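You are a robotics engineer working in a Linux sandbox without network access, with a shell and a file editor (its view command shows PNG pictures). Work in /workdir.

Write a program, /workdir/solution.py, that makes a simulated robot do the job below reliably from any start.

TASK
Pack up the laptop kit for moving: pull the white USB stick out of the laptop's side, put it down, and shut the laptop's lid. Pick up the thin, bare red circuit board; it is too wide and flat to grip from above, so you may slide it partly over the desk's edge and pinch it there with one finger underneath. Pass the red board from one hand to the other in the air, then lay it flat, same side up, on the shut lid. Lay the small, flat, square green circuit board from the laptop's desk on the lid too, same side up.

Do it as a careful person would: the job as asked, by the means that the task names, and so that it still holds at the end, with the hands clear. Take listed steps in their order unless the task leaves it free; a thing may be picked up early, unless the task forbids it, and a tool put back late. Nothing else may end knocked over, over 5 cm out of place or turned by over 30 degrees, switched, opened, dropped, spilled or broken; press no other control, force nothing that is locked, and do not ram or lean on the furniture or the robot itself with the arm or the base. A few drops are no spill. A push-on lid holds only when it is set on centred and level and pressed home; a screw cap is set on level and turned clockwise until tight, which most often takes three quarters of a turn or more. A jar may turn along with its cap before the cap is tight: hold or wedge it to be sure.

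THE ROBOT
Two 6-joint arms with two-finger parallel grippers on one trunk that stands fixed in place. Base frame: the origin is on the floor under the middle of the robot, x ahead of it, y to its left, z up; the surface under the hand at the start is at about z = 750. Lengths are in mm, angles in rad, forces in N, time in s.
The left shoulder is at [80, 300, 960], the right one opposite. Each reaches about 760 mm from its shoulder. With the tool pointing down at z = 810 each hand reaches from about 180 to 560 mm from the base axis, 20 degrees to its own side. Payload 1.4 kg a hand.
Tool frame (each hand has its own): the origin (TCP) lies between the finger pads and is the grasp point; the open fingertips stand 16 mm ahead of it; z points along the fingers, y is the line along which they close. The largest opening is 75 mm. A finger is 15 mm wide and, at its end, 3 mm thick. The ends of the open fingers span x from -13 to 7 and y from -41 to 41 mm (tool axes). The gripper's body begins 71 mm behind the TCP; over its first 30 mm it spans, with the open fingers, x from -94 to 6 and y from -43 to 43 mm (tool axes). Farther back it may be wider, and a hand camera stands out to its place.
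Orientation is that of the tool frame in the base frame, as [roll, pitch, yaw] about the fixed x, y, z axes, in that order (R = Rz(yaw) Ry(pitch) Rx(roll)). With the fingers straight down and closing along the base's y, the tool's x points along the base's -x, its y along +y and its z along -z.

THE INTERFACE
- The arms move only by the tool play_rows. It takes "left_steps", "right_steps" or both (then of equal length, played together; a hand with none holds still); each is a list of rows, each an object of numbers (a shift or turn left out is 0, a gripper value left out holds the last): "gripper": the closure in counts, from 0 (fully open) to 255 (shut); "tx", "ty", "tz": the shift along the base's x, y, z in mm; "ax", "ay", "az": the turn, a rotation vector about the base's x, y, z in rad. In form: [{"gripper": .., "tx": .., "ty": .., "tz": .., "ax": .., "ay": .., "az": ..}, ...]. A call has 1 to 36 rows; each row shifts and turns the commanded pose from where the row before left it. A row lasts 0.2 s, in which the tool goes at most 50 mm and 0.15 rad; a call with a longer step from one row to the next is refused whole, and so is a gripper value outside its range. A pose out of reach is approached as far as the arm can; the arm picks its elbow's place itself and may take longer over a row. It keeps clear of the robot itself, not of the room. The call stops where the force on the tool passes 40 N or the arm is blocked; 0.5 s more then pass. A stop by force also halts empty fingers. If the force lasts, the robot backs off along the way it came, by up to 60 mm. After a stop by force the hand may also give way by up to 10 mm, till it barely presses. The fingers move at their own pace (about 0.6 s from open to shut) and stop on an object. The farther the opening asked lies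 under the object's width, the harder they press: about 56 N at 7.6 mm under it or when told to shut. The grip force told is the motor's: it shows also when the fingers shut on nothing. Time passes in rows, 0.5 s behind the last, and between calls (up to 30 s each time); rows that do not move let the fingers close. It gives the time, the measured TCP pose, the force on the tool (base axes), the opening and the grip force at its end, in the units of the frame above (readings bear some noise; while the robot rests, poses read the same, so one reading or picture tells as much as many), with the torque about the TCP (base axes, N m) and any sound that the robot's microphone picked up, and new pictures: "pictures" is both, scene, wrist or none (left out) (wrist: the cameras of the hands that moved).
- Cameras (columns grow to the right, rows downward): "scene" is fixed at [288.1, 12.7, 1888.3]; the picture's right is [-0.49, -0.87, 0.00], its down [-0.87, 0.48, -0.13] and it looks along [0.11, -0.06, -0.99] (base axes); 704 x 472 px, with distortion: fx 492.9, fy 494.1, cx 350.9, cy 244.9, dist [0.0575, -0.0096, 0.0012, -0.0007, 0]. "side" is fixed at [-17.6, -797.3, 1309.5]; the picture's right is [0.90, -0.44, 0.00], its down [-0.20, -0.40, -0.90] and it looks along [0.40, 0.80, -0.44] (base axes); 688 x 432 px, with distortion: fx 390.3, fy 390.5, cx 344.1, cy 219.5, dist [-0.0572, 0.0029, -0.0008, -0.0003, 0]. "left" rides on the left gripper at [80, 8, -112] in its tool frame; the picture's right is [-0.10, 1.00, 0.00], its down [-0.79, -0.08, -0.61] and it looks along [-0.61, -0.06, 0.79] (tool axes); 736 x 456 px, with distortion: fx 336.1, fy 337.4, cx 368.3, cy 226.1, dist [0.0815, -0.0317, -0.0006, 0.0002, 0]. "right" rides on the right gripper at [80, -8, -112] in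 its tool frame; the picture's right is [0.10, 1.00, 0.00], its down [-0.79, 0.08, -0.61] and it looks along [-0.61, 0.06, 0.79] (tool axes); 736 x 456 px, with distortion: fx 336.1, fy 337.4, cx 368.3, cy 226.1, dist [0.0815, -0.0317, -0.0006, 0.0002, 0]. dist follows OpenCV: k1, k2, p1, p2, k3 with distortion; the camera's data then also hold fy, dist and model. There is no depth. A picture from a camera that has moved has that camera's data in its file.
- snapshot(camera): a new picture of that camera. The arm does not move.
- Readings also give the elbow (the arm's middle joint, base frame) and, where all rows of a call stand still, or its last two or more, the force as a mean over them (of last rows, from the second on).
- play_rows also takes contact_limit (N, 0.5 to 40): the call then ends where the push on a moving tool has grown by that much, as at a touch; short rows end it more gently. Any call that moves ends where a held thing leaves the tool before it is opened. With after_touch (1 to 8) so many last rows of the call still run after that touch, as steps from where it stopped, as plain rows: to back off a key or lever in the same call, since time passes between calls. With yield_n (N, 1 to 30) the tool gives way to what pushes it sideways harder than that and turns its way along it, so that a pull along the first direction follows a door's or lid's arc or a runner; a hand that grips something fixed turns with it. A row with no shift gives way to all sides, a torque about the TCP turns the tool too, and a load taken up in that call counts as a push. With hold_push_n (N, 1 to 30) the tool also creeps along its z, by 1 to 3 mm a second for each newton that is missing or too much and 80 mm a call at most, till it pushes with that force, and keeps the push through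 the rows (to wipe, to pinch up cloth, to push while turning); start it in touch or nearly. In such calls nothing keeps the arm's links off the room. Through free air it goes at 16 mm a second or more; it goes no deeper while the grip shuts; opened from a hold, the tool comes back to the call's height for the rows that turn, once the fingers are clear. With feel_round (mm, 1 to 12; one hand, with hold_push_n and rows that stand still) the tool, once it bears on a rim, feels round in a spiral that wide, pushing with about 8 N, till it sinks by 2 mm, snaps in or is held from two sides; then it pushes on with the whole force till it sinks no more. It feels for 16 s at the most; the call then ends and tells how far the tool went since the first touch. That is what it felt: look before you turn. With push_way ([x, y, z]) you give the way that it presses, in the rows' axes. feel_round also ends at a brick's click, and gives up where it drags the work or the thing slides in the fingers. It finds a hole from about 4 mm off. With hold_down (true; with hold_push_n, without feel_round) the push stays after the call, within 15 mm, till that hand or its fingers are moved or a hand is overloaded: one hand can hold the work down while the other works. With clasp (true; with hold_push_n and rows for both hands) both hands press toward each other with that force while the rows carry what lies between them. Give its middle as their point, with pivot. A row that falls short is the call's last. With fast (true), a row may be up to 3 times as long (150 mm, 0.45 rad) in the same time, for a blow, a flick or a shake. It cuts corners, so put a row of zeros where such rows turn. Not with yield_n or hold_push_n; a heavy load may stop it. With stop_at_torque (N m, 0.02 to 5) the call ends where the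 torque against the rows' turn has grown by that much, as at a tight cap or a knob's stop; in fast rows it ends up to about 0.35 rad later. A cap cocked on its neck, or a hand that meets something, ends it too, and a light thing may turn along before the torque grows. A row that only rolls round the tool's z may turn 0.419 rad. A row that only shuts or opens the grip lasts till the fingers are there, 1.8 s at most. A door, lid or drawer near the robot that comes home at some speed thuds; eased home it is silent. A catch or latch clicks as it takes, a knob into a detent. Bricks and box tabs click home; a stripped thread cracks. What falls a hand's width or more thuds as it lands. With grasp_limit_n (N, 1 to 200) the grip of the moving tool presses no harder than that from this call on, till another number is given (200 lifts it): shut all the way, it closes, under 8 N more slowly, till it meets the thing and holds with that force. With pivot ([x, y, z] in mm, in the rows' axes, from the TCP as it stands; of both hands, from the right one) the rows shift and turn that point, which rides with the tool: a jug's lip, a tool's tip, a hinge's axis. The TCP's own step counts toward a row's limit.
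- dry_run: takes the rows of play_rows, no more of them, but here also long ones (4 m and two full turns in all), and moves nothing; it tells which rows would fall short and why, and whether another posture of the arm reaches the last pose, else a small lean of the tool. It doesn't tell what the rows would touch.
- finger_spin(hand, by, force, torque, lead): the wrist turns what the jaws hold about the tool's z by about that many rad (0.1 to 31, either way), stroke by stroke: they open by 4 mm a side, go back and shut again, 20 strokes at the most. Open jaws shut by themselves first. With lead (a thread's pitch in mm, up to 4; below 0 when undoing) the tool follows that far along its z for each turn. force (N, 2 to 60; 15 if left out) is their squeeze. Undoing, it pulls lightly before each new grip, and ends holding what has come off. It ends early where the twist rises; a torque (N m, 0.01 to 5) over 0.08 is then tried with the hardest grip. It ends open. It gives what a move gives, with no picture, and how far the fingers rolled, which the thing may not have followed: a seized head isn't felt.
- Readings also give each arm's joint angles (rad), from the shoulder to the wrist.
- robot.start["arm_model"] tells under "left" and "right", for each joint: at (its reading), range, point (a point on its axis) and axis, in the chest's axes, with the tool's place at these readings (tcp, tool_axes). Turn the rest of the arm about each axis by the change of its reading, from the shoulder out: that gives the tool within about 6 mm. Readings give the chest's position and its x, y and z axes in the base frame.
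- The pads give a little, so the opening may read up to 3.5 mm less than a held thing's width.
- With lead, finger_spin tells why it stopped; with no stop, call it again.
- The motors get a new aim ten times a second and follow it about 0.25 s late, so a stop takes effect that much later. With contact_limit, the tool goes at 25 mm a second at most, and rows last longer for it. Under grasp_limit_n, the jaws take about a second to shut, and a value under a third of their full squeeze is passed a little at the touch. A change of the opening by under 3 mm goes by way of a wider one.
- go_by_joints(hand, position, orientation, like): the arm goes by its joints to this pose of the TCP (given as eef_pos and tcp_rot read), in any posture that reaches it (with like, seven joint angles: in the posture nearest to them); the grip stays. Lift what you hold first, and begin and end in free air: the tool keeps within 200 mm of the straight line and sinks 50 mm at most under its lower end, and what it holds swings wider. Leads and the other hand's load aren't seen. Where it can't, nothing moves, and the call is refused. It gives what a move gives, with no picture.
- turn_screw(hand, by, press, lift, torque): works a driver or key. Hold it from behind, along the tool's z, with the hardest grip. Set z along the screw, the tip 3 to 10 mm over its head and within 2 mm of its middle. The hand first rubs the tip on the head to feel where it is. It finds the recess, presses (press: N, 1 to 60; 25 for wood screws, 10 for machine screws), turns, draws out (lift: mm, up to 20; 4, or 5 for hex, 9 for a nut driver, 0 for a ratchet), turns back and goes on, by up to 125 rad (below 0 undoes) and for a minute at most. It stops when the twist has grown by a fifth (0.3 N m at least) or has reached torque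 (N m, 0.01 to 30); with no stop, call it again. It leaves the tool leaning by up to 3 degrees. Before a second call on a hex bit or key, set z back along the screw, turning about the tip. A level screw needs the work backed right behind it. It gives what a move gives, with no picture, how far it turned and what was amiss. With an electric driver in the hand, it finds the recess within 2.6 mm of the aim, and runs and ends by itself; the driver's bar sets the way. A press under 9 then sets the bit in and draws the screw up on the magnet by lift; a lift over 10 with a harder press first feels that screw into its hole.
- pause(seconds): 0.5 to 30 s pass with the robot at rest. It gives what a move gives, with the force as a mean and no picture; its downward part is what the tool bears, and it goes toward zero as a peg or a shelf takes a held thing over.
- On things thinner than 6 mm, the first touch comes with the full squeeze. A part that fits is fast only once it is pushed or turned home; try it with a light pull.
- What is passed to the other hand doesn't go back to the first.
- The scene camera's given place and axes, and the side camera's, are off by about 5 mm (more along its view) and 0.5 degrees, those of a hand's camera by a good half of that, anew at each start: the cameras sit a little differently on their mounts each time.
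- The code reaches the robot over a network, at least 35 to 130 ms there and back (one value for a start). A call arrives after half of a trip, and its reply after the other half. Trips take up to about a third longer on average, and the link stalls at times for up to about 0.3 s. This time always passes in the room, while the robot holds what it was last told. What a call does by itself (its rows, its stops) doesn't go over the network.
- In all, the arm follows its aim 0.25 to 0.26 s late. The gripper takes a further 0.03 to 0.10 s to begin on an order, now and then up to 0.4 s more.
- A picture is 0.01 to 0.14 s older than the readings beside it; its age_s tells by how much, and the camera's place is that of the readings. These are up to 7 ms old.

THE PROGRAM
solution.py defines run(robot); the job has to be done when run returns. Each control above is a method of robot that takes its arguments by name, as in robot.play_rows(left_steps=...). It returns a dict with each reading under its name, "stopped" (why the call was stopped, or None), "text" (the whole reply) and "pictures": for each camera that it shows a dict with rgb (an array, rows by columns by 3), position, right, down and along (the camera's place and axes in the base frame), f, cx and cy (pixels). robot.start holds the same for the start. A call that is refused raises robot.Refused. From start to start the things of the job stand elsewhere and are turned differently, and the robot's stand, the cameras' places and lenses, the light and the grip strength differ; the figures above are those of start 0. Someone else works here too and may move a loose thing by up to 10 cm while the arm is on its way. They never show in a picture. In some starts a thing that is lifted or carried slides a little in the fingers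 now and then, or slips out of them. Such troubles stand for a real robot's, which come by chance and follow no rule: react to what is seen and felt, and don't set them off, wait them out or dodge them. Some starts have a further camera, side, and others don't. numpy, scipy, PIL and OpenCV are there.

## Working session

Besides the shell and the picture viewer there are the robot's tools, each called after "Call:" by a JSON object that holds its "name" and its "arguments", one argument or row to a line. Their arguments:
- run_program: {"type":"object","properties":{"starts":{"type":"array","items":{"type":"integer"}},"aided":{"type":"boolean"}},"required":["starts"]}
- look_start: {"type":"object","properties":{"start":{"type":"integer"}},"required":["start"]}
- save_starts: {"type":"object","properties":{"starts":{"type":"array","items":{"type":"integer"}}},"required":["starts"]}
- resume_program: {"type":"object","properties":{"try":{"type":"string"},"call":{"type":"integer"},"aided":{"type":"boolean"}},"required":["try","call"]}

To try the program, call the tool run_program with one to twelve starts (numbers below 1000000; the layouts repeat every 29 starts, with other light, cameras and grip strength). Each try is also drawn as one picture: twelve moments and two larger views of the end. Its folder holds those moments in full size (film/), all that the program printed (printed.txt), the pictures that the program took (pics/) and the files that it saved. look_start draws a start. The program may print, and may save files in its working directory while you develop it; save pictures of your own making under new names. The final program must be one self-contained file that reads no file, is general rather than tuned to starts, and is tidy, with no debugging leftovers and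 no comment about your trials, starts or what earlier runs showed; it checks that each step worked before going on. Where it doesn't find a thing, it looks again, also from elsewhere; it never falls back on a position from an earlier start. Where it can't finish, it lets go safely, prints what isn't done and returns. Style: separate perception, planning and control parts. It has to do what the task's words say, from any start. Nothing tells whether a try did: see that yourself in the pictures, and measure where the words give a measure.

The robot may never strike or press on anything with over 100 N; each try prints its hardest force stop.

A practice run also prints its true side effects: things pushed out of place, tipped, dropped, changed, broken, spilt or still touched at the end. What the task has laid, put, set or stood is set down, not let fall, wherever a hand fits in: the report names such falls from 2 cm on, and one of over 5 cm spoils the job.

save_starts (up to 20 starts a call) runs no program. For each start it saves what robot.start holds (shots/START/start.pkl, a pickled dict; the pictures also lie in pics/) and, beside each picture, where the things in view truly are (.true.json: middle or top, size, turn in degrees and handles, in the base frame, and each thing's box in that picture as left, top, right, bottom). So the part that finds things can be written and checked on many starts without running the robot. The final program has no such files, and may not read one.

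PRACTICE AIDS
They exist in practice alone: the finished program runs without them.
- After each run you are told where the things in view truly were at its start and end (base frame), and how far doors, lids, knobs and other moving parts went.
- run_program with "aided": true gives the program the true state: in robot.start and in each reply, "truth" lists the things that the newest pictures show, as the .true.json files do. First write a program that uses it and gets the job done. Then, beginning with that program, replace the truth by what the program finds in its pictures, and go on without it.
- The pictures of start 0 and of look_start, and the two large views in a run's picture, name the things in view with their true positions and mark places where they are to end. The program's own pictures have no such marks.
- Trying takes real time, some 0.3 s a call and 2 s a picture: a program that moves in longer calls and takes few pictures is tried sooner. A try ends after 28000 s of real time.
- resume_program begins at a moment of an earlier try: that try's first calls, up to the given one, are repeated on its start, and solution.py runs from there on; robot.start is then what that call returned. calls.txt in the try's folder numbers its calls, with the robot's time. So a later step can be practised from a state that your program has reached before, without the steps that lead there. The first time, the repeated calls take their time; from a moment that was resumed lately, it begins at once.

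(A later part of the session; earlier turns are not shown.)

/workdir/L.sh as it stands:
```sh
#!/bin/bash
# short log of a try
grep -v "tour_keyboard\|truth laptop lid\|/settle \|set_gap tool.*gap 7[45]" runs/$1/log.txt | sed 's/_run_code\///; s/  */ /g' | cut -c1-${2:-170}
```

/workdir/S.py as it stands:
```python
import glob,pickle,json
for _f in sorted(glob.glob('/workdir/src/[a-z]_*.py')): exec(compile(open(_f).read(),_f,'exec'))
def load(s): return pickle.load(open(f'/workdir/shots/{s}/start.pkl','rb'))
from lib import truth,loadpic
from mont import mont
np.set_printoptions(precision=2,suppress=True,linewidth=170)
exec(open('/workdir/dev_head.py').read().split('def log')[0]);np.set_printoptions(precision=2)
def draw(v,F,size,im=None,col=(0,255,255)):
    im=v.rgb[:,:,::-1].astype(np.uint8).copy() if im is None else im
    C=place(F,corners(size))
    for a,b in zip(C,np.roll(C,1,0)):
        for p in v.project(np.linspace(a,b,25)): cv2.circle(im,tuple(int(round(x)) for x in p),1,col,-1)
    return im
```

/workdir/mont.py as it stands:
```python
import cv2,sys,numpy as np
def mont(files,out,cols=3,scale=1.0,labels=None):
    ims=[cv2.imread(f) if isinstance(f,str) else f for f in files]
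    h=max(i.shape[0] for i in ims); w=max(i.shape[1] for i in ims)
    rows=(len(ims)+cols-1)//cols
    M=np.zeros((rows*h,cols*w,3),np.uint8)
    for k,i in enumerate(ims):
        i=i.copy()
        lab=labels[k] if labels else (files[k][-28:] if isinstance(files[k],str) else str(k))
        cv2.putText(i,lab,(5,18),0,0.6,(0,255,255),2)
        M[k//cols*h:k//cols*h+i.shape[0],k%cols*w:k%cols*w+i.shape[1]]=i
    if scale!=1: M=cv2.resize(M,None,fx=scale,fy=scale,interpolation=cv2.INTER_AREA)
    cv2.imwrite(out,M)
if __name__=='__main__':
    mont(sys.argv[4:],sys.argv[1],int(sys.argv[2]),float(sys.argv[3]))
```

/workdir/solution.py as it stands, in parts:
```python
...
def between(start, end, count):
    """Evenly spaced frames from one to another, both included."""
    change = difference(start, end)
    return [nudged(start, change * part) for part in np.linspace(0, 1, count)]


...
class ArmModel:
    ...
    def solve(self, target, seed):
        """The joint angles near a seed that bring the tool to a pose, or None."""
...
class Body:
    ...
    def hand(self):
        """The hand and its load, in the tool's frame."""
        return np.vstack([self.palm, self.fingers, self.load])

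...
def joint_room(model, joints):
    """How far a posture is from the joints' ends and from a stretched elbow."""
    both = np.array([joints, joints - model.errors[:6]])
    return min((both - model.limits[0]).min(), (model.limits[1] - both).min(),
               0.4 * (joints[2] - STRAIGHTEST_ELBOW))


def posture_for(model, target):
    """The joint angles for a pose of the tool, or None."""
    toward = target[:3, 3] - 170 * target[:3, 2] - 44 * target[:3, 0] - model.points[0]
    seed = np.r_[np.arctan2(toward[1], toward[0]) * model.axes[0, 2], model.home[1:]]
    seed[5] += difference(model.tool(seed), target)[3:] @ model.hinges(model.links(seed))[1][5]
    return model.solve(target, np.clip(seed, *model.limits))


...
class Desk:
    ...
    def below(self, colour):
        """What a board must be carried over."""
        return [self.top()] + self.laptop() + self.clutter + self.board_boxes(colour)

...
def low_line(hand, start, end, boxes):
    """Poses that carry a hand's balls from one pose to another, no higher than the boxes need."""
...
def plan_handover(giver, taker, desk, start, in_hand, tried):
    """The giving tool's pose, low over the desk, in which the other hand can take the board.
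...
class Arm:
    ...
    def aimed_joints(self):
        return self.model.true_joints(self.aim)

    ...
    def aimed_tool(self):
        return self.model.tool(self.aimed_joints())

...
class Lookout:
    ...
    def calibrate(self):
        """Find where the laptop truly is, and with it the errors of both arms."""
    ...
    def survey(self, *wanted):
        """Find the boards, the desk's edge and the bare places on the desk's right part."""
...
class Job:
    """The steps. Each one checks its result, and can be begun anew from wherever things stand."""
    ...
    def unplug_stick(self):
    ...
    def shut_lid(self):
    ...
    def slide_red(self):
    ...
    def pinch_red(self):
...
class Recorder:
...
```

```bash
cd /workdir && ./L.sh 034_start2013 200 | awk '/plan_pinch/{n++} n>=1' | grep -v "truth white\|truth laptop" | head -120
```

```text
 plan_pinch dip 28 at [ 243.5 -450. 752.8] (2.6s)
 best_of slide the red board 17.8 n 8 k 0
 free_spot [ 412. -404. 755.1] yaw 0.0 tilt 0.0 (0.1s)
 best_of take the green board 15.0 n 16 k 0
#72 t151 r pick_up/take/travel tool [ 333.1 -402.9 803. ] miss [ 1.7 -0.9 0.1] F [-1.2 1.4 0.8] gap 75.2 
 truth bare circuit board [316.0, -290.0, 753.0] 168.0 0 
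 truth control board [335.0, -402.0, 755.0] 76.0 0 
#73 t152 r take/check_board/look tool [ 333.1 -402.9 803. ] miss [ 1.7 -0.9 0.1] F [0.9 0.2 1.3] gap 75.2 
 find_board green z755 [ 336.8 -403.9 754.2] yaw 76.0 tilt 0.0 [24 14 24 24] (0.1s)
#74 t153 r take/close_on/set_gap tool [ 332.6 -403.8 802.6] miss [ 2.2 -0. 0.5] F [-1.2 1.1 0.2] gap 64.0 
#75 t154 r take/close_on/glide tool [ 334.2 -404. 777.8] miss [2.4 0.1 0.6] F [-0.6 0.2 1.7] gap 64.0 
#78 t157 r take/close_on/glide tool [ 335.9 -404. 765.3] miss [ 0.7 0.1 -1. ] F [-1.2 -0.2 3.3] gap 64.0 
#79 t159 r close_on/grip/set_gap tool [ 336.5 -404.5 765. ] miss [ 0. 0.6 -0.7] F [-0.1 -0.6 3.5] gap 43.2 
 best_of lay the green board 20.0 n 8 k 0
 plan_lay [ 412. -404. 755.1] yaw 0.0 tilt 0.0 (0.1s)
#80 t165 r put_down/carry/glide tool [ 412.1 -403.8 778. ] miss [-0.3 -0.2 1.2] F [-2.3 1.9 2.1] gap 43.2 
#81 t167 r put_down/set_down/glide tool [ 411.1 -404.3 765.5] miss [ 0.4 0.4 -2.2] F [0.4 0.2 2.5] gap 43.2 
#82 t168 r let_go/release/set_gap tool [ 411.5 -400.9 765.9] miss [ 0.1 -2.9 -2.7] F [-1.1 1.1 2.8] gap 61.1 
#83 t170 r set_down/let_go/glide tool [ 411.1 -402.5 773.5] miss [ 0.2 -1.3 1.8] F [-4.2 0.7 -1.4] gap 60.9 
#84 t171 r set_down/let_go/glide tool [ 411.3 -402.6 802.7] miss [ 0.1 -1.3 0.6] F [ 3.6 -0.7 -2.9] gap 60.9 
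 truth bare circuit board [316.0, -290.0, 753.0] 168.0 0 
 truth control board [410.0, -402.0, 755.0] 0.0 0 
#86 t173 r put_down/check_board/look tool [ 411.1 -403.2 802.7] miss [ 0.3 -0.6 0.5] F [ 0.9 0.7 -1.3] gap 75.2 
 find_board green z755 [ 411.1 -403.9 754.1] yaw -0.4 tilt 0.0 [24 24 24 23] (0.1s)
#88 t176 r slide_red/take/travel tool [ 317.8 -293.3 804. ] miss [0.2 1.5 0.2] F [ 4. -1.3 -1.7] gap 75.2 
 truth bare circuit board [316.0, -290.0, 753.0] 168.0 0 
 truth control board [410.0, -402.0, 755.0] 0.0 0 
#89 t177 r take/check_board/look tool [ 317.8 -293. 804. ] miss [0.2 1.3 0.2] F [ 3.1 -1.1 -1.6] gap 75.2 
 find_board red z755 [ 318.5 -289.8 753.8] yaw -11.4 tilt 0.1 [15 23 22 24] (0.1s)
#90 t178 r take/close_on/glide tool [ 323.6 -282.9 785.4] miss [ 0.6 0.5 -0.7] F [-2.9 -0.3 1.1] gap 75.2 
#91 t180 r close_on/ease_to/glide tool [ 323.1 -282.9 772.6] miss [ 1.1 0.6 -0.9] F [-1.1 -1.8 2.3] gap 75.2 
#92 t182 r close_on/ease_to/glide tool [ 323.1 -291.8 772.3] miss [-1.3 -2.3 -0.6] F [ 3.5 1.7 -0.7] gap 75.2 
#93 t185 r take/close_on/glide tool [ 320.9 -297.6 766.6] miss [-1. -0.2 -1.7] F [ 2.4 0.3 -1. ] gap 75.2 
#94 t186 r close_on/grip/set_gap tool [ 320.6 -297.8 766.4] miss [-0.7 0. -1.5] F [ 3.3 0.7 -0.8] gap 69.1 
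#95 t190 r pass_red/slide_red/glide tool [ 281.1 -426.5 771.2] miss [-0.6 1.5 0. ] F [-1.2 1.7 1.3] gap 69.1 
#100 t195 r slide_red/set_down/glide tool [ 278.7 -424.7 767.1] miss [ 1.7 -0.2 -2.7] F [-1.2 0.1 3.7] gap 69.1 
#102 t197 r slide_red/let_go/glide tool [ 282. -424.9 775.6] miss [ 0.7 -0. 0.4] F [-0.9 -0.9 -1.9] gap 75.1 
#103 t198 r slide_red/let_go/glide tool [ 286.6 -425.7 802.5] miss [1.7 0.7 1. ] F [ 1.3 -0.6 -1.4] gap 75.1 
 truth bare circuit board [272.0, -423.0, 753.0] 180.0 0 
 truth control board [410.0, -402.0, 755.0] 0.0 0 
#105 t200 r slide_red/check_board/look tool [ 287. -425.8 802.7] miss [1.4 0.9 0.9] F [ 0.7 -1.2 -2.3] gap 75.1 
 find_board red z755 [ 275.2 -424. 753.5] yaw 0.2 tilt 0.0 [22 24 22 20] (0.1s)
 best_of pinch the red board 6.4 n 15 k 10
 plan_pinch dip 28 at [ 243.5 -449.2 751.3] (0.3s)
#106 t202 r pass_red/pinch_red/set_gap tool [ 288.2 -425.2 804.8] miss [ 0.2 0.3 -1.3] F [ 0.4 -0.4 -0.7] gap 40.6 
#107 t209 r pass_red/pinch_red/travel tool [ 243.7 -479.4 751.4] miss [-0.2 0.3 -0.2] F [-1.1 3.3 2.7] gap 40.6 
#108 t212 r pass_red/pinch_red/glide tool [ 243.3 -451.3 750.1] miss [0.1 2.1 1.2] F [0. 3.2 1.8] gap 40.6 
#109 t213 r pass_red/pinch_red/glide tool [ 242.5 -448.4 753.9] miss [ 0.9 -0.7 1.3] F [ 1.6 -2.8 -4.5] gap 40.6 
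#110 t215 r pinch_red/grip/set_gap tool [ 241.7 -439. 773.7] miss [ 1.8 -10.2 -18.5] F [-1.2 3.5 5. ] gap 4.8 
#111 t218 r pass_red/pinch_red/glide tool [ 313.8 -449.4 796.8] miss [-0.3 0.2 2.4] F [-2.4 1.7 1.8] gap 5.1 
 best_of pass the board 0.2 n 54 k 14
 plan_handover [ 314.9 -251. 806.7][-0.2 0.9 -0.4] (3.0s)
!!! TROUBLE the right hand cannot reach its place
 best_of pass the board 0.1 n 48 k 9
 plan_handover [ 314.8 -280.7 807.2][-0.1 0.8 -0.5] (1.7s)
!!! TROUBLE the right hand cannot reach its place
#114 t226 r recover/set_down/glide tool [ 314.4 -449.9 786.2] miss [-0.9 0.8 -2. ] F [-2.7 2.9 3.1] gap 5.1 
#115 t227 r let_go/release/set_gap tool [ 314.1 -450.5 785.4] miss [-0.6 1.4 -1.2] F [-1.6 1.9 2.8] gap 22.8 
#116 t228 r recover/let_go/glide tool [ 312.2 -458.9 787.2] miss [-0.3 -0.6 2.7] F [-0.3 3.3 1.7] gap 22.8 
#118 t236 r glimpse/survey/travel tool [ 248.7 -341.5 955.2] miss [1.1 1.5 0.3] F [ 1.8 -1. 0.9] gap 74.9 
 truth bare circuit board [349.0, -425.0, 756.0] 146.0 6 
 truth control board [410.0, -402.0, 755.0] -1.0 0 
#119 t237 r glimpse/survey/look tool [ 248.7 -341.5 955.2] miss [1.1 1.5 0.3] F [ 2.9 -0.6 0.7] gap 74.9 
 find_board red z755 - (0.1s)
 find_board red z788 - (0.0s)
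 find_board green z755 [ 408.6 -401.5 755.1] yaw -1.1 tilt 0.0 [24 7 0 23] (0.1s)
#120 t239 r glimpse/survey/travel tool [ 333.3 -341.1 953.8] miss [1.5 1.1 1.7] F [-8. -0.1 -2.7] gap 74.9 
 truth bare circuit board [349.0, -425.0, 756.0] 146.0 6 
 truth control board [410.0, -402.0, 755.0] -1.0 0 
#121 t240 r glimpse/survey/look tool [ 333.3 -341.1 953.8] miss [1.5 1.1 1.7] F [-4.5 0.1 -1.6] gap 74.9 
 find_board red z755 [ 350.7 -426.3 755.1] yaw -33.8 tilt 0.0 [24 16 23 15] (0.2s)
 find_board green z755 [ 409.9 -402.5 755.1] yaw 0.3 tilt 0.0 [12 13 9 21] (0.1s)
#122 t242 r glimpse/survey/travel tool [ 397.3 -340.9 954.6] miss [2.7 0.9 0.9] F [-3.5 -0.3 -1.4] gap 74.9 
 truth bare circuit board [349.0, -425.0, 756.0] 146.0 6 
 truth control board [410.0, -402.0, 755.0] -1.0 0 
#123 t243 r glimpse/survey/look tool [ 397.8 -341. 955.1] miss [2.2 1. 0.4] F [-3.4 0.4 -0.9] gap 74.9 
 find_board red z755 - (0.1s)
 find_board red z788 - (0.0s)
 find_board green z755 - (0.1s)
 find_board green z788 - (0.0s)
 clutter [([584.0, -384.0], [52.0, 32.0]), ([610.0, -610.0], [26.0, 22.0]), ([616.0, -528.0], [16.0, 12.0]), ([628.0, -242.0], [8.0, 10.0])]
 clutter [([584.0, -384.0], [52.0, 32.0]), ([610.0, -610.0], [26.0, 22.0]), ([616.0, -528.0], [16.0, 12.0]), ([628.0, -242.0], [8.0, 10.0])]
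 best_of pull the red board clear 0.1 n 100 k 0
#124 t247 r pull_clear/set_gap tool [ 397.8 -341. 955.1] miss [2.2 1. 0.4] F [-3.7 0.2 -0.8] gap 0.0 
#125 t250 r pull_clear/travel tool [ 346.1 -425.2 812.9] miss [1.2 0.2 2.4] F [ 3.9 -2.1 0.5] gap 0.0 
#126 t251 r pull_clear/glide tool [ 345.4 -425.3 797.6] miss [1.9 0.4 0.7] F [0. 0.7 1.9] gap 0.0 
#132 t261 r pull_clear/press_along tool [ 383.9 -366.6 774.5] miss [-36.6 -58.3 23.8] F [-4.3 -1.5 6.5] gap 0.0 
#133 t263 r pull_clear/glide tool [ 382.5 -360.3 810.5] miss [ 1.3 -6.3 14. ] F [-0.1 0.1 -1.4] gap 0.0 
#136 t267 r pass_red/survey/travel tool [ 251.2 -340.3 955.3] miss [-1.4 0.3 0.2] F [ 1.7 -0.2 0.5] gap 74.8 
 truth bare circuit board [379.0, -364.0, 756.0] 146.0 3 
 truth control board [443.0, -348.0, 755.0] -8.0 0 
#137 t268 r pass_red/survey/look tool [ 250.8 -340.3 955.4] miss [-0.9 0.3 0.1] F [3.5 0.4 0. ] gap 74.8 
 find_board red z755 - (0.1s)
 find_board red z788 - (0.0s)
 find_board green z755 [ 438.7 -349.7 755.1] yaw -7.6 tilt 0.0 [24 2 14 21] (0.1s)
#138 t270 r pass_red/survey/travel tool [ 332.6 -340.8 955.6] miss [ 2.2 0.9 -0. ] F [-5.9 -0.6 -2.3] gap 74.8 
 truth bare circuit board [379.0, -364.0, 756.0] 146.0 3 
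 truth control board [443.0, -348.0, 755.0] -8.0 0 
#139 t270 r pass_red/survey/look tool [ 332.6 -340.8 955.6] miss [ 2.2 0.9 -0. ] F [-4.1 -0.7 -1.9] gap 74.8 
 find_board red z755 - (0.2s)
 find_board red z788 - (0.0s)
 find_board green z755 [ 441.5 -348.4 755.1] yaw -7.9 tilt 0.0 [24 9 12 24] (0.1s)
#140 t272 r pass_red/survey/travel tool [ 398.9 -339.7 954.2] miss [ 1.1 -0.3 1.3] F [-7.3 0.2 -3.2] gap 74.8 
 truth bare circuit board [379.0, -364.0, 756.0] 146.0 3 
 truth control board [443.0, -348.0, 755.0] -8.0 0 
#141 t273 r pass_red/survey/look tool [ 398.9 -339.7 954.2] miss [ 1.1 -0.3 1.3] F [-4.3 -0.9 -1.1] gap 74.8 
 find_board red z755 - (0.2s)
 find_board red z788 - (0.0s)
 find_board green z755 - (0.1s)
 find_board green z788 - (0.0s)
#142 t276 r pass_red/survey/travel tool [ 338. -151.3 955.6] miss [ 2. 1.3 -0.1] F [4.1 1.4 1.5] gap 74.8 
 truth bare circuit board [379.0, -364.0, 756.0] 146.0 3 
 truth control board [443.0, -348.0, 755.0] -8.0 0 
#143 t277 r pass_red/survey/look tool [ 338. -151.3 955.6] miss [ 2. 1.3 -0.1] F [3.9 0.5 0.8] gap 74.8 
 find_board red z755 - (0.1s)
 find_board red z788 - (0.0s)
 find_board green z755 - (0.1s)
 find_board green z788 - (0.0s)
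#144 t279 r pass_red/survey/travel tool [ 409.1 -198.8 954.4] miss [ 0.8 -1.2 1.1] F [-4.7 -0.4 -2.6] gap 74.8 
 truth bare circuit board [379.0, -364.0, 756.0] 146.0 3 
```

```bash
cd /workdir && ls runs/034_start2013/pics | grep png | tr '\n' ' '; ls runs/034_start2013/film; ./L.sh 034_start2013 200 | grep -n "TROUBLE\|best_of\|truth bare" | uniq -f1 | tail -70; python3 - <<'E'
import pickle
r=pickle.load(open('/workdir/runs/034_start2013/rec.pkl','rb'))
for k in (104,118,120):
    for t in r['calls'][k][2].get('truth',[]):
        if 'bare' in t['name']: print(k,t)
E
```

```text
000_left.png 000_right.png 000_scene.png 000_side.png 001_scene.png 005_left.png 008_left.png 011_left.png 013_left.png 016_left.png 019_left.png 022_left.png 028_right.png 031_right.png 033_right.png 036_right.png 039_right.png 042_right.png 045_right.png 050_left.png 070_left.png 082_scene.png 085_right.png 087_right.png 090_right.png 094_right.png 109_right.png 112_right.png 130_right.png 147_right.png 150_right.png 152_right.png 168_right.png 170_right.png 172_right.png 174_right.png 176_right.png 179_right.png 182_right.png 196_right.png 200_right.png 206_right.png 208_right.png 211_right.png 214_right.png 230_right.png 232_right.png 234_right.png 248_right.png 251_right.png 253_right.png 256_right.png 268_right.png 271_right.png 288_right.png 299_left.png 319_left.png 324_right.png 326_right.png 328_right.png 331_right.png 345_right.png 347_scene.png 348_scene.png 00_0s.png
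01_18s.png
02_58s.png
03_87s.png
04_115s.png
05_142s.png
06_202s.png
07_252s.png
08_315s.png
09_392s.png
10_549s.png
11_554s.png
2: truth bare circuit board [316.0, -290.0, 753.0] 168.0 0 
73: best_of shut the lid 12.0 n 3 k 0
81: truth bare circuit board [316.0, -290.0, 753.0] 168.0 0 
108: best_of pinch the red board 5.8 n 75 k 10
110: best_of slide the red board 17.8 n 8 k 0
112: best_of take the green board 15.0 n 16 k 0
115: truth bare circuit board [316.0, -290.0, 753.0] 168.0 0 
123: best_of lay the green board 20.0 n 8 k 0
131: truth bare circuit board [316.0, -290.0, 753.0] 168.0 0 
151: truth bare circuit board [272.0, -423.0, 753.0] 180.0 0 
155: best_of pinch the red board 6.4 n 15 k 10
163: best_of pass the board 0.2 n 54 k 14
165:!!! TROUBLE the right hand cannot reach its place
166: best_of pass the board 0.1 n 48 k 9
168:!!! TROUBLE the right hand cannot reach its place
174: truth bare circuit board [349.0, -425.0, 756.0] 146.0 6 
198: best_of pull the red board clear 0.1 n 100 k 0
206: truth bare circuit board [379.0, -364.0, 756.0] 146.0 3 
255: best_of pinch the red board 5.8 n 75 k 10
257: best_of slide the red board 17.5 n 8 k 0
259: best_of take the green board 0.9 n 16 k 4
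262: truth bare circuit board [379.0, -364.0, 756.0] 146.0 3 
270: best_of lay the green board 18.4 n 8 k 2
278: truth bare circuit board [435.0, -348.0, 756.0] 155.0 5 
288:!!! TROUBLE the red board is not where it should be
292: truth bare circuit board [435.0, -348.0, 756.0] 155.0 5 
314: best_of pinch the red board 5.8 n 75 k 10
316: best_of slide the red board 17.2 n 8 k 4
318: best_of take the green board 6.0 n 16 k 13
321: truth bare circuit board [435.0, -348.0, 756.0] 155.0 5 
329: best_of lay the green board -1.3 n 8 k 7
330:!!! TROUBLE there is no room to lay the green board
338: truth bare circuit board [435.0, -348.0, 756.0] 156.0 5 
361: best_of pull the red board clear 0.1 n 100 k 0
369: truth bare circuit board [435.0, -364.0, 753.0] 155.0 0 
390: best_of pinch the red board 5.8 n 75 k 10
392: best_of slide the red board 17.2 n 8 k 4
394: best_of take the green board 15.0 n 16 k 1
397: truth bare circuit board [435.0, -364.0, 753.0] 155.0 0 
405: best_of lay the green board 20.0 n 8 k 4
413: truth bare circuit board [435.0, -364.0, 753.0] 155.0 0 
433: truth bare circuit board [274.0, -423.0, 753.0] -180.0 0 
437: best_of pinch the red board 6.2 n 15 k 10
445: best_of pass the board 0.1 n 42 k 15
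450: truth bare circuit board [358.0, -249.0, 803.0] -154.0 40 
461: best_of lay the red board 19.2 n 48 k 1
468: truth bare circuit board [469.0, 90.0, 785.0] -132.0 0 
499: best_of take the green board 15.0 n 16 k 0
502: truth bare circuit board [469.0, 90.0, 785.0] -132.0 0 
510: best_of lay the green board 19.3 n 48 k 31
518: truth bare circuit board [469.0, 90.0, 785.0] -132.0 0 
104 {'name': 'bare circuit board', 'centre': [272.0, -423.0, 753.0], 'size': [100.0, 70.0, 6.0], 'yaw': 180.0, 'tilt': 0, 'foot_top_z': [750.0, 756.0]}
118 {'name': 'bare circuit board', 'centre': [349.0, -425.0, 756.0], 'size': [100.0, 70.0, 6.0], 'yaw': 146.0, 'tilt': 6, 'foot_top_z': [750.0, 763.0]}
120 {'name': 'bare circuit board', 'centre': [349.0, -425.0, 756.0], 'size': [100.0, 70.0, 6.0], 'yaw': 146.0, 'tilt': 6, 'foot_top_z': [750.0, 763.0]}
```

```bash
cd /workdir && P=runs/034_start2013/pics; python3 mont.py v/t2013b.png 3 0.58 $P/130_right.png $P/147_right.png $P/150_right.png $P/168_right.png $P/170_right.png $P/182_right.png $P/200_right.png $P/214_right.png $P/271_right.png $P/288_right.png $P/299_left.png $P/319_left.png
```

```text
(no output)
```

View /workdir/v/t2013b.png

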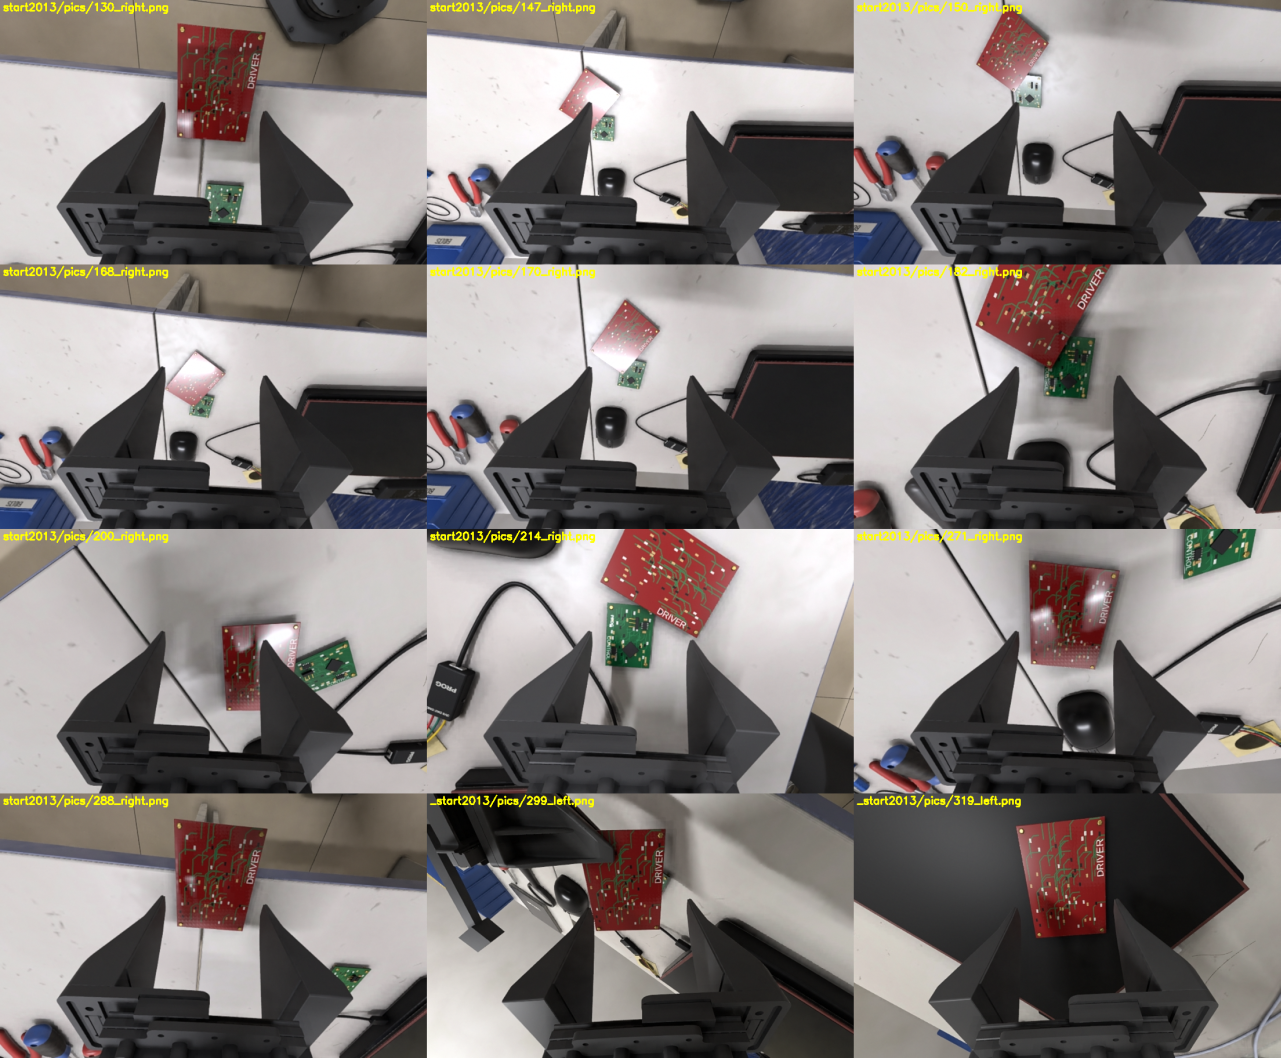

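```bash
cd /workdir && cat dry.py | head -80; cat mc.py
```

```text
"""Runs the job against an ideal robot with true places, to find planning errors."""
import sys,time,traceback,os
from S import *
import S
def dry(s,red=None,green=None,rng=None):
    st=load(s);T=truth(s)
    class R:
        start=st;Refused=KeyError
    job=Job(R());desk=job.desk;c=np.array(T['laptop']['centre'],float)
    world={}
    if rng is not None:
        for a in(job.left,job.right):
            e=rng.normal(0,float(os.environ.get('ERR',.6)),18)*ERROR_SPREAD
            if os.environ.get('REAL'):
                E=pickle.load(open('/workdir/errors.pkl','rb'));e=rng.normal(0,1,18)*np.sqrt((E**2).mean(0))*float(os.environ['REAL'])
            a.model.set_errors(e)
    for col,n,o in(('red','bare circuit board',red),('green','control board',green)):
        t=T[n];x,y,yaw=o or (*t['centre'][:2],t['yaw']);world[col]=flat_pose(x,y,754.6,np.radians(yaw))
    notes=[];rows=[0]
    def play(self,r,**o): self.readings=self.aim.copy();rows[0]+=len(r)
    def set_gap(self,g):
        self.gap=g;self.body.set_gap(g)
    def grip(self,name,w): self.set_gap(w-.5);self.held=(name,w)
    rel=Arm._release=getattr(Arm,'_release',Arm.release)
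    def release(self,gap=75):
        if self.held and 'board' in self.held[0] and not self.partner.held:
            F=self.tool()@self.in_hand;world[self.held[0].split()[0]]=flat_pose(*F[:2,3],float(desk.support_under(F[:3,3]))+4.6,yaw_of(F))
        if self.held and 'stick' in self.held[0]: world['out']=45
        rel(self,gap)
    fol=Arm._follow=getattr(Arm,'_follow',Arm.follow)
    worst={}
    def follow(self,path,*a,**k):
        name=[f.name for f in traceback.extract_stack()[:-1] if f.name not in('glide','travel')][-1]
        for q in path:
            b=self.body.balls(q)
            rd=clearance(moved_balls(self.model.read_pose(self.model.readings_for(q)),np.vstack([self.body.palm,self.body.fingers])),[CROSSBAR])
            if rd<1: raise Trouble('READ-SPACE BLOCK %.1f in %s'%(rd,name))
            for key,v in(('read',rd),('bar',clearance(b,[CROSSBAR,POST])),('joint',joint_room(self.model,q)*100),('arm',clearance(b,[],self.partner.balls()) if not self.partner.held else 99)):
                if v<worst.get(key,(1e9,))[0]: worst[key]=(round(v),name)
        fol(self,path,*a,**k)
    Arm.play=play;Arm.set_gap=set_gap;Arm.grip=grip;Arm.release=release;Arm.fix_command=lambda s:None;Arm.follow=follow;Arm.look=lambda s:None
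    L=job.lookout
    desk.keyboard=flat_pose(c[0]+10.6,c[1]+11.6,772.5,np.radians(3.48))
    def calibrate():
        for a in(job.left,job.right):
            n=len(L.tour_keyboard(a))
            if n<7: notes.append('views %d'%n)
    def fs():
        job.left.set_gap(75);job.left.travel(shifted(stick_grip(desk.at_port(10)),45*Z),desk.everything());return desk.at_port(world.get('out',0))@pose((0,-3,0))
    def survey(*a):
        job.right.set_gap(75)
        for x,y,h,l in DESK_VIEWS+FURTHER_VIEWS*(s%3==0): job.right.travel(pose((x,y,955),turn(h*Z)@turn(-l*Y)@DOWN),desk.everything())
        desk.boards.update({k:world[k] for k in BOARD_SIZES});desk.edge=flat_pose(c[0]-229,-350,750,0)
        P=grid_points(np.arange(180,640,4.),np.arange(-660,-60,4.))+750*Z
        cov=Box(c+(36,-447,-20),c+(156,-377,20)).distance(P)<0
        lead=cdist(P.reshape(-1,3)[:,:2],np.linspace(c[:2]+(-23,-193),c[:2]+(75,-357),60)).min(1).reshape(P.shape[:2])<4
        for b in desk.board_boxes()+desk.laptop(): cov|=b.distance(P)<2
        desk.map_things(P,~cov&~lead,cov|lead)
    def check_board(arm,col,exp): desk.boards[col]=aligned(world[col],exp);return desk.boards[col]
    has=job.height_above_support;job.height_above_support=lambda a,t=None: 0 if t is None else has(a,t)
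    L.still_there=lambda c:True;L.find_stick=fs;L.survey=survey;L.check_board=check_board;L.keyboard_shows=lambda:False
    class O: pass
    def fb(v,col,pl,*a): o=O();o.frame=pl;return o
    S.find_board=fb
    bo=globals().setdefault('_bo',best_of)
    def best(options,score,what):
        sc=[]
        def s2(o): sc.append(score(o));return sc[-1]
        try: return bo(options,s2,what)
        finally: notes.append('%s %.2g/%d'%(' '.join(w for w in what.split() if w not in('the','board')),max(sc),np.argmax(sc)))
    S.best_of=best
    pt=globals().setdefault('_pt',plan_taking)
    tg=job.taking_grip
    def tg2(b):
        g=tg(b);notes.append('take %s q%d'%(job.right.load_frame()[:3,3].round(),g.quarters));return g
    job.taking_grip=tg2
    t=time.process_time()
    try:
        for f in(calibrate,job.unplug_stick,job.shut_lid,job.pass_red,lambda:job.lay_board(job.left,'red'),lambda:job.lay_board(job.right,'green'),job.finish): f()
        res='ok'
from dry import *
def case(k):
    rng=np.random.default_rng(k);s=k%29;T=truth(s);c=np.array(T['laptop']['centre'],float)
    while 1:
        B={}
        mv=rng.integers(2)
        for i,(col,n) in enumerate((('red','bare circuit board'),('green','control board'))):
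            x,y=T[n]['centre'][:2];yaw=T[n]['yaw']
            if i==mv: r=rng.uniform(40,100);a=rng.uniform(0,6.28);x+=r*np.cos(a);y+=r*np.sin(a);yaw+=rng.uniform(-25,25)
            B[col]=(round(x),round(y),round(yaw))
        F={col:flat_pose(x,y,754.6,np.radians(w)) for col,(x,y,w) in B.items()}
        P={col:board_balls(col,f) for col,f in F.items()}
        obst=[Box(c+(36,-447,-20),c+(156,-377,20)),Box((-130,-180,-20),(130,200,20),flat_pose(*c,.061))]
        lead=np.c_[np.linspace(c[:2]+(-23,-193),c[:2]+(75,-357),30),np.full(30,753),np.full(30,3)]
        col=('red','green')[mv];o=('green','red')[mv]
        if clearance(P[col],obst+[board_box(o,F[o])],lead)>8 and clearance(P[o],[board_box(col,F[col])])>5 and P[col][:,0].min()>c[0]-229-8: break
    return dry(s,B['red'],B['green'],rng)
if __name__=='__main__':
    ks=range(int(sys.argv[1]),int(sys.argv[2])) if len(sys.argv)==3 else map(int,sys.argv[1].split(','))
    n=0
    for k in ks:
        if case(k)!='ok': print('   case',k,flush=True);n+=1
    print('failed',n)
```

```bash
cd /workdir && cat > t81.py <<'E'
import pickle,sys,os
os.chdir('/tmp')
src=open('/workdir/solution.py').read()
G={'__name__':'sol'}
exec(compile(src,'sol','exec'),G)
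globals().update({k:v for k,v in G.items() if not k.startswith('__')})
rec=pickle.load(open('/workdir/runs/034_start2013/rec.pkl','rb'))
class Stop(BaseException): pass
class Fake:
    Refused=KeyError
    def __getattr__(s,n): raise Stop()
r=Recorder(Fake(),rec,111)
job=Job(r)
job.lookout.calibrate(); job.unplug_stick(); job.shut_lid()
job.lookout.survey('red','green'); job.slide_red(); job.pinch_red()
job.robot=None
for a in (job.left,job.right): a.robot=None
job.lookout.robot=None
np.set_printoptions(precision=2)
arm=job.right; m=arm.model
print('errors',np.degrees(m.errors[:6]),'limits',np.degrees(m.limits))
print('joints now',np.degrees(arm.aimed_joints()))
offers=[]
for k in range(2):
    offer=plan_handover(arm.body,job.left.body,job.desk,arm.aimed_tool(),arm.in_hand,offers); offers.append(offer)
    print('offer',np.degrees(posture_for(m,offer)))
    j=arm.aimed_joints()
    for t in between(arm.aimed_tool(),offer,9): 
        p=posture_for(m,t); print('  b',t[:3,3],None if p is None else (np.degrees(p),round(joint_room(m,p),3)))
    for t in low_line(arm.body.hand(),arm.aimed_tool(),offer,job.desk.below('red')):
        p=m.solve(t,j); print('  l',t[:3,3],None if p is None else (np.degrees(p),round(joint_room(m,p),3)))
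        if p is not None: j=p
E
python3 t81.py
```

```text
errors [-0.55 -0.69 -0.59 -4.12 -2.39 -2.78] limits [[-148.  -88.    2.  -88.    2. -118.]
 [ 173.  118.  175.   88.  178.  118.]]
joints now [-54.23  56.47  94.28  82.89  52.35 114.22]
offer [-23.26  49.41 116.41  63.79  40.72  98.81]
  b [ 313.48 -449.14  799.26] (array([-54.23,  56.47,  94.28,  82.89,  52.35, 114.22]), np.float64(0.017))
  b [ 313.66 -424.37  800.19] (array([-51.48,  55.24,  98.36,  80.64,  51.59, 111.14]), np.float64(0.057))
  b [ 313.84 -399.6   801.12] (array([-48.42,  54.15, 102.07,  78.37,  50.64, 108.32]), np.float64(0.096))
  b [ 314.02 -374.84  802.05] (array([-45.03,  53.18, 105.41,  76.07,  49.47, 105.8 ]), np.float64(0.136))
  b [ 314.19 -350.07  802.98] (array([-41.3 ,  52.31, 108.4 ,  73.73,  48.09, 103.59]), np.float64(0.177))
  b [ 314.37 -325.3   803.91] (array([-37.24,  51.52, 111.  ,  71.34,  46.49, 101.74]), np.float64(0.219))
  b [ 314.55 -300.53  804.84] (array([-32.85,  50.78, 113.21,  68.9 ,  44.7 , 100.3 ]), np.float64(0.26))
  b [ 314.72 -275.76  805.77] (array([-28.18,  50.08, 115.02,  66.39,  42.76,  99.31]), np.float64(0.278))
  b [ 314.9  -250.99  806.7 ] (array([-23.26,  49.41, 116.41,  63.79,  40.72,  98.81]), np.float64(0.287))
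  l [ 313.48 -449.14  809.26] None
  l [ 313.56 -438.71  807.26] (array([-53.11,  54.7 ,  96.28,  82.94,  52.06, 112.89]), np.float64(0.016))
  l [ 313.63 -428.28  803.26] (array([-51.93,  54.89,  97.85,  81.42,  51.72, 111.61]), np.float64(0.043))
  l [ 313.71 -417.85  799.26] (array([-50.7 ,  55.14,  99.32,  79.89,  51.36, 110.37]), np.float64(0.07))
  l [ 313.78 -407.43  799.26] (array([-49.42,  54.75, 100.87,  78.88,  50.96, 109.18]), np.float64(0.087))
  l [ 313.86 -397.    799.26] (array([-48.07,  54.38, 102.36,  77.87,  50.53, 108.04]), np.float64(0.105))
  l [ 313.93 -386.57  799.26] (array([-46.67,  54.04, 103.78,  76.85,  50.05, 106.96]), np.float64(0.123))
  l [ 314.01 -376.14  799.26] (array([-45.21,  53.72, 105.13,  75.82,  49.54, 105.92]), np.float64(0.141))
  l [ 314.08 -365.71  799.26] (array([-43.69,  53.41, 106.42,  74.78,  48.99, 104.94]), np.float64(0.159))
  l [ 314.16 -355.28  799.26] (array([-42.11,  53.13, 107.64,  73.74,  48.4 , 104.02]), np.float64(0.177))
  l [ 314.23 -344.85  799.26] (array([-40.47,  52.86, 108.8 ,  72.68,  47.77, 103.17]), np.float64(0.195))
  l [ 314.3  -334.42  799.26] (array([-38.77,  52.61, 109.88,  71.62,  47.11, 102.38]), np.float64(0.214))
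  l [ 314.38 -323.99  799.26] (array([-37.02,  52.36, 110.9 ,  70.55,  46.4 , 101.66]), np.float64(0.233))
  l [ 314.45 -313.57  799.26] (array([-35.2 ,  52.13, 111.85,  69.47,  45.67, 101.01]), np.float64(0.248))
  l [ 314.53 -303.14  799.26] (array([-33.33,  51.91, 112.73,  68.37,  44.9 , 100.43]), np.float64(0.258))
  l [ 314.6  -292.71  799.26] (array([-31.41,  51.7 , 113.54,  67.27,  44.1 ,  99.94]), np.float64(0.267))
  l [ 314.68 -282.28  799.26] (array([-29.43,  51.49, 114.28,  66.14,  43.28,  99.52]), np.float64(0.274))
  l [ 314.75 -271.85  801.26] (array([-27.41,  50.89, 115.04,  65.3 ,  42.44,  99.19]), np.float64(0.28))
  l [ 314.83 -261.42  801.26] (array([-25.35,  50.69, 115.63,  64.15,  41.59,  98.96]), np.float64(0.284))
  l [ 314.9  -250.99  801.26] (array([-23.25,  50.49, 116.15,  62.98,  40.72,  98.81]), np.float64(0.287))
  l [ 314.9  -250.99  806.7 ] (array([-23.25,  49.41, 116.42,  63.78,  40.72,  98.81]), np.float64(0.287))
offer [-27.15  44.14 116.95  61.83  48.05 101.71]
  b [ 313.48 -449.14  799.26] (array([-54.23,  56.47,  94.28,  82.89,  52.35, 114.22]), np.float64(0.017))
  b [ 313.65 -428.08  800.25] (array([-51.68,  54.85,  97.98,  80.4 ,  52.28, 111.54]), np.float64(0.061))
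  b [ 313.82 -407.02  801.24] (array([-48.91,  53.27, 101.44,  77.88,  52.06, 109.14]), np.float64(0.105))
  b [ 313.99 -385.96  802.23] (array([-45.89,  51.72, 104.67,  75.31,  51.69, 107.03]), np.float64(0.143))
  b [ 314.16 -364.9   803.22] (array([-42.62,  50.19, 107.64,  72.7 ,  51.17, 105.23]), np.float64(0.174))
  b [ 314.33 -343.84  804.21] (array([-39.1 ,  48.66, 110.37,  70.05,  50.53, 103.78]), np.float64(0.2))
  b [ 314.5  -322.78  805.2 ] (array([-35.34,  47.15, 112.84,  67.36,  49.77, 102.7 ]), np.float64(0.219))
  b [ 314.67 -301.72  806.19] (array([-31.35,  45.64, 115.04,  64.62,  48.93, 102.  ]), np.float64(0.231))
  b [ 314.84 -280.66  807.18] (array([-27.15,  44.14, 116.95,  61.83,  48.05, 101.71]), np.float64(0.236))
  l [ 313.48 -449.14  809.26] None
  l [ 313.56 -439.23  807.26] (array([-53.06,  54.48,  96.28,  82.71,  52.34, 112.93]), np.float64(0.02))
  l [ 313.64 -429.32  803.26] (array([-51.84,  54.44,  97.87,  80.95,  52.29, 111.69]), np.float64(0.051))
  l [ 313.72 -419.41  799.26] (array([-50.57,  54.43,  99.39,  79.18,  52.21, 110.52]), np.float64(0.082))
  l [ 313.8  -409.5   799.26] (array([-49.24,  53.77, 100.99,  77.92,  52.09, 109.41]), np.float64(0.102))
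  l [ 313.88 -399.59  799.26] (array([-47.87,  53.12, 102.53,  76.66,  51.95, 108.36]), np.float64(0.12))
  l [ 313.96 -389.68  799.26] (array([-46.44,  52.47, 104.02,  75.38,  51.77, 107.38]), np.float64(0.137))
  l [ 314.04 -379.76  799.26] (array([-44.95,  51.84, 105.46,  74.09,  51.55, 106.46]), np.float64(0.153))
  l [ 314.12 -369.85  801.26] (array([-43.41,  50.85, 106.91,  73.07,  51.31, 105.62]), np.float64(0.168))
  l [ 314.2  -359.94  801.26] (array([-41.81,  50.22, 108.24,  71.76,  51.03, 104.86]), np.float64(0.181))
  l [ 314.28 -350.03  801.26] (array([-40.16,  49.59, 109.51,  70.44,  50.73, 104.17]), np.float64(0.193))
  l [ 314.36 -340.12  803.26] (array([-38.45,  48.6 , 110.79,  69.41,  50.4 , 103.56]), np.float64(0.204))
  l [ 314.44 -330.21  803.26] (array([-36.69,  47.97, 111.95,  68.07,  50.04, 103.03]), np.float64(0.213))
  l [ 314.52 -320.3   805.26] (array([-34.88,  46.98, 113.11,  67.03,  49.67, 102.59]), np.float64(0.22))
  l [ 314.6  -310.39  805.26] (array([-33.02,  46.36, 114.15,  65.67,  49.28, 102.24]), np.float64(0.227))
  l [ 314.68 -300.48  805.26] (array([-31.11,  45.74, 115.13,  64.29,  48.88, 101.97]), np.float64(0.231))
  l [ 314.76 -290.57  807.26] (array([-29.15,  44.74, 116.09,  63.24,  48.47, 101.8 ]), np.float64(0.234))
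  l [ 314.84 -280.66  807.26] (array([-27.15,  44.13, 116.95,  61.84,  48.05, 101.71]), np.float64(0.236))
  l [ 314.84 -280.66  807.18] (array([-27.15,  44.14, 116.94,  61.83,  48.05, 101.71]), np.float64(0.236))
```

```bash
cd /workdir && ls runs/033_start2016/pics | grep png | tr '\n' ' '; ./L.sh 034_start2016 200 | grep -v "truth white\|truth laptop" | awk '/survey/{n++} n>=1' | grep -v "^#" | head -70; sed -n 80,120p dry.py
```

```text
000_left.png 000_right.png 000_scene.png 000_side.png 001_scene.png 005_left.png 008_left.png 011_left.png 013_left.png 016_left.png 019_left.png 022_left.png 028_right.png 031_right.png 033_right.png 036_right.png 039_right.png 042_right.png 045_right.png 050_left.png 072_left.png 085_scene.png 088_right.png 090_right.png 093_right.png 096_right.png 103_right.png 106_right.png 108_right.png 112_right.png 118_right.png 121_right.png 123_right.png 126_right.png 129_right.png 131_right.png 134_right.png 141_right.png 143_right.png 146_right.png 148_right.png 150_right.png 152_right.png 156_right.png 173_right.png 186_left.png 204_left.png 209_right.png 211_right.png 213_right.png 216_right.png 228_right.png 230_scene.png 231_scene.png  truth bare circuit board [292.0, -363.0, 753.0] 169.0 0 
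 truth control board [408.0, -404.0, 755.0] 84.0 0 
 find_board red z755 - (0.1s)
 find_board red z788 - (0.0s)
 find_board green z755 - (0.1s)
 find_board green z788 - (0.0s)
 find_desk_edge [ 215. -355. 750.4] yaw 0.0 tilt 0.0 (0.2s)
 truth bare circuit board [292.0, -363.0, 753.0] 169.0 0 
 truth control board [408.0, -404.0, 755.0] 84.0 0 
 find_board red z755 [ 304.2 -381.8 755. ] yaw -100.2 tilt 0.0 [16 19 1 6] (0.1s)
 find_board green z755 [ 408. -404.8 755.1] yaw 84.7 tilt 0.0 [24 19 22 7] (0.1s)
 truth bare circuit board [292.0, -363.0, 753.0] 169.0 0 
 truth control board [408.0, -404.0, 755.0] 84.0 0 
 find_board red z755 - (0.1s)
 find_board red z788 - (0.0s)
 find_board green z755 - (0.1s)
 find_board green z788 - (0.0s)
 clutter [([544.0, -388.0], [64.0, 32.0]), ([586.0, -616.0], [50.0, 24.0]), ([594.0, -526.0], [42.0, 14.0]), ([590.0, -212.0], [14.0, 12.0]), ([630.0, -200.0], [6.0, 8.0])]
 best_of pinch the red board 18.9 n 75 k 71
 plan_pinch dip 28 at [ 195. -480. 752.7] (1.8s)
 best_of slide the red board 16.7 n 8 k 1
 truth bare circuit board [292.0, -363.0, 753.0] 169.0 0 
 truth control board [408.0, -404.0, 755.0] 84.0 0 
 find_board red z755 [ 291.5 -362.7 755.4] yaw -10.8 tilt 0.0 [20 10 24 24] (0.1s)
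!!! TROUBLE the red board has moved
 truth bare circuit board [292.0, -363.0, 753.0] 169.0 0 
 truth control board [408.0, -404.0, 755.0] 84.0 0 
 find_board red z755 - (0.1s)
 find_board red z788 - (0.0s)
 find_board green z755 - (0.1s)
 find_board green z788 - (0.0s)
 truth bare circuit board [292.0, -363.0, 753.0] 169.0 0 
 truth control board [408.0, -404.0, 755.0] 84.0 0 
 find_board red z755 - (0.2s)
 find_board red z788 - (0.0s)
 find_board green z755 [ 407.2 -404.6 755. ] yaw 84.5 tilt 0.0 [24 21 22 6] (0.1s)
 truth bare circuit board [292.0, -363.0, 753.0] 169.0 0 
 truth control board [408.0, -404.0, 755.0] 84.0 0 
 find_board red z755 - (0.1s)
 find_board red z788 - (0.0s)
 find_board green z755 - (0.1s)
 find_board green z788 - (0.0s)
 truth bare circuit board [292.0, -363.0, 753.0] 169.0 0 
 truth control board [408.0, -404.0, 755.0] 84.0 0 
 find_board red z755 - (0.1s)
 find_board red z788 - (0.0s)
 find_board green z755 - (0.1s)
 find_board green z788 - (0.0s)
 truth bare circuit board [292.0, -363.0, 753.0] 169.0 0 
 truth control board [408.0, -404.0, 755.0] 84.0 0 
 find_board red z755 - (0.1s)
 find_board red z788 - (0.0s)
 find_board green z755 - (0.0s)
 find_board green z788 - (0.0s)
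 truth bare circuit board [292.0, -363.0, 753.0] 169.0 0 
 truth control board [408.0, -404.0, 755.0] 84.0 0 
 find_board red z755 [ 290.3 -366.4 754.9] yaw -11.3 tilt 0.0 [24 22 24 24] (0.2s)
 find_board green z755 [ 405.6 -408.3 755.1] yaw 84.5 tilt 0.0 [12 14 23 24] (0.1s)
 clutter [([544.0, -388.0], [64.0, 32.0]), ([556.0, -610.0], [20.0, 14.0]), ([600.0, -526.0], [28.0, 14.0]), ([590.0, -214.0], [10.0, 10.0]), ([614.0, -618.0], [22.0, 14.0]), ([632.0, -156.0], [4.0, 8
 best_of pinch the red board 18.9 n 75 k 71
 plan_pinch dip 28 at [ 195. -480. 752.7] (1.9s)
 best_of slide the red board 17.8 n 8 k 0
 truth bare circuit board [292.0, -363.0, 753.0] 169.0 0 
 truth control board [408.0, -404.0, 755.0] 84.0 0 
 find_board red z755 [ 290.9 -362.3 754.9] yaw -10.8 tilt 0.1 [20 16 21 24] (0.1s)
 truth bare circuit board [231.0, -453.0, 753.0] -180.0 0 
 truth control board [408.0, -404.0, 755.0] 84.0 0 
 find_board red z755 [ 230.1 -452.7 755.6] yaw 0.4 tilt 0.0 [22 24 24 24] (0.1s)
 best_of pinch the red board 19.1 n 15 k 11
 plan_pinch dip 28 at [ 195. -477.9 753.3] (0.4s)
        res='ok'
    except Trouble as e:
        res='FAIL %s @%s'%(e,'/'.join(f.name for f in traceback.extract_tb(sys.exc_info()[2])[1:]))
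    if rng is None or res!='ok' or os.environ.get('ALL'): print(s,red,green,res,'%.0fs'%(time.process_time()-t),rows[0],'; '.join(notes),worst,flush=True)
    return res
if __name__=='__main__':
    for s in map(int,sys.argv[1:]): dry(s)
```

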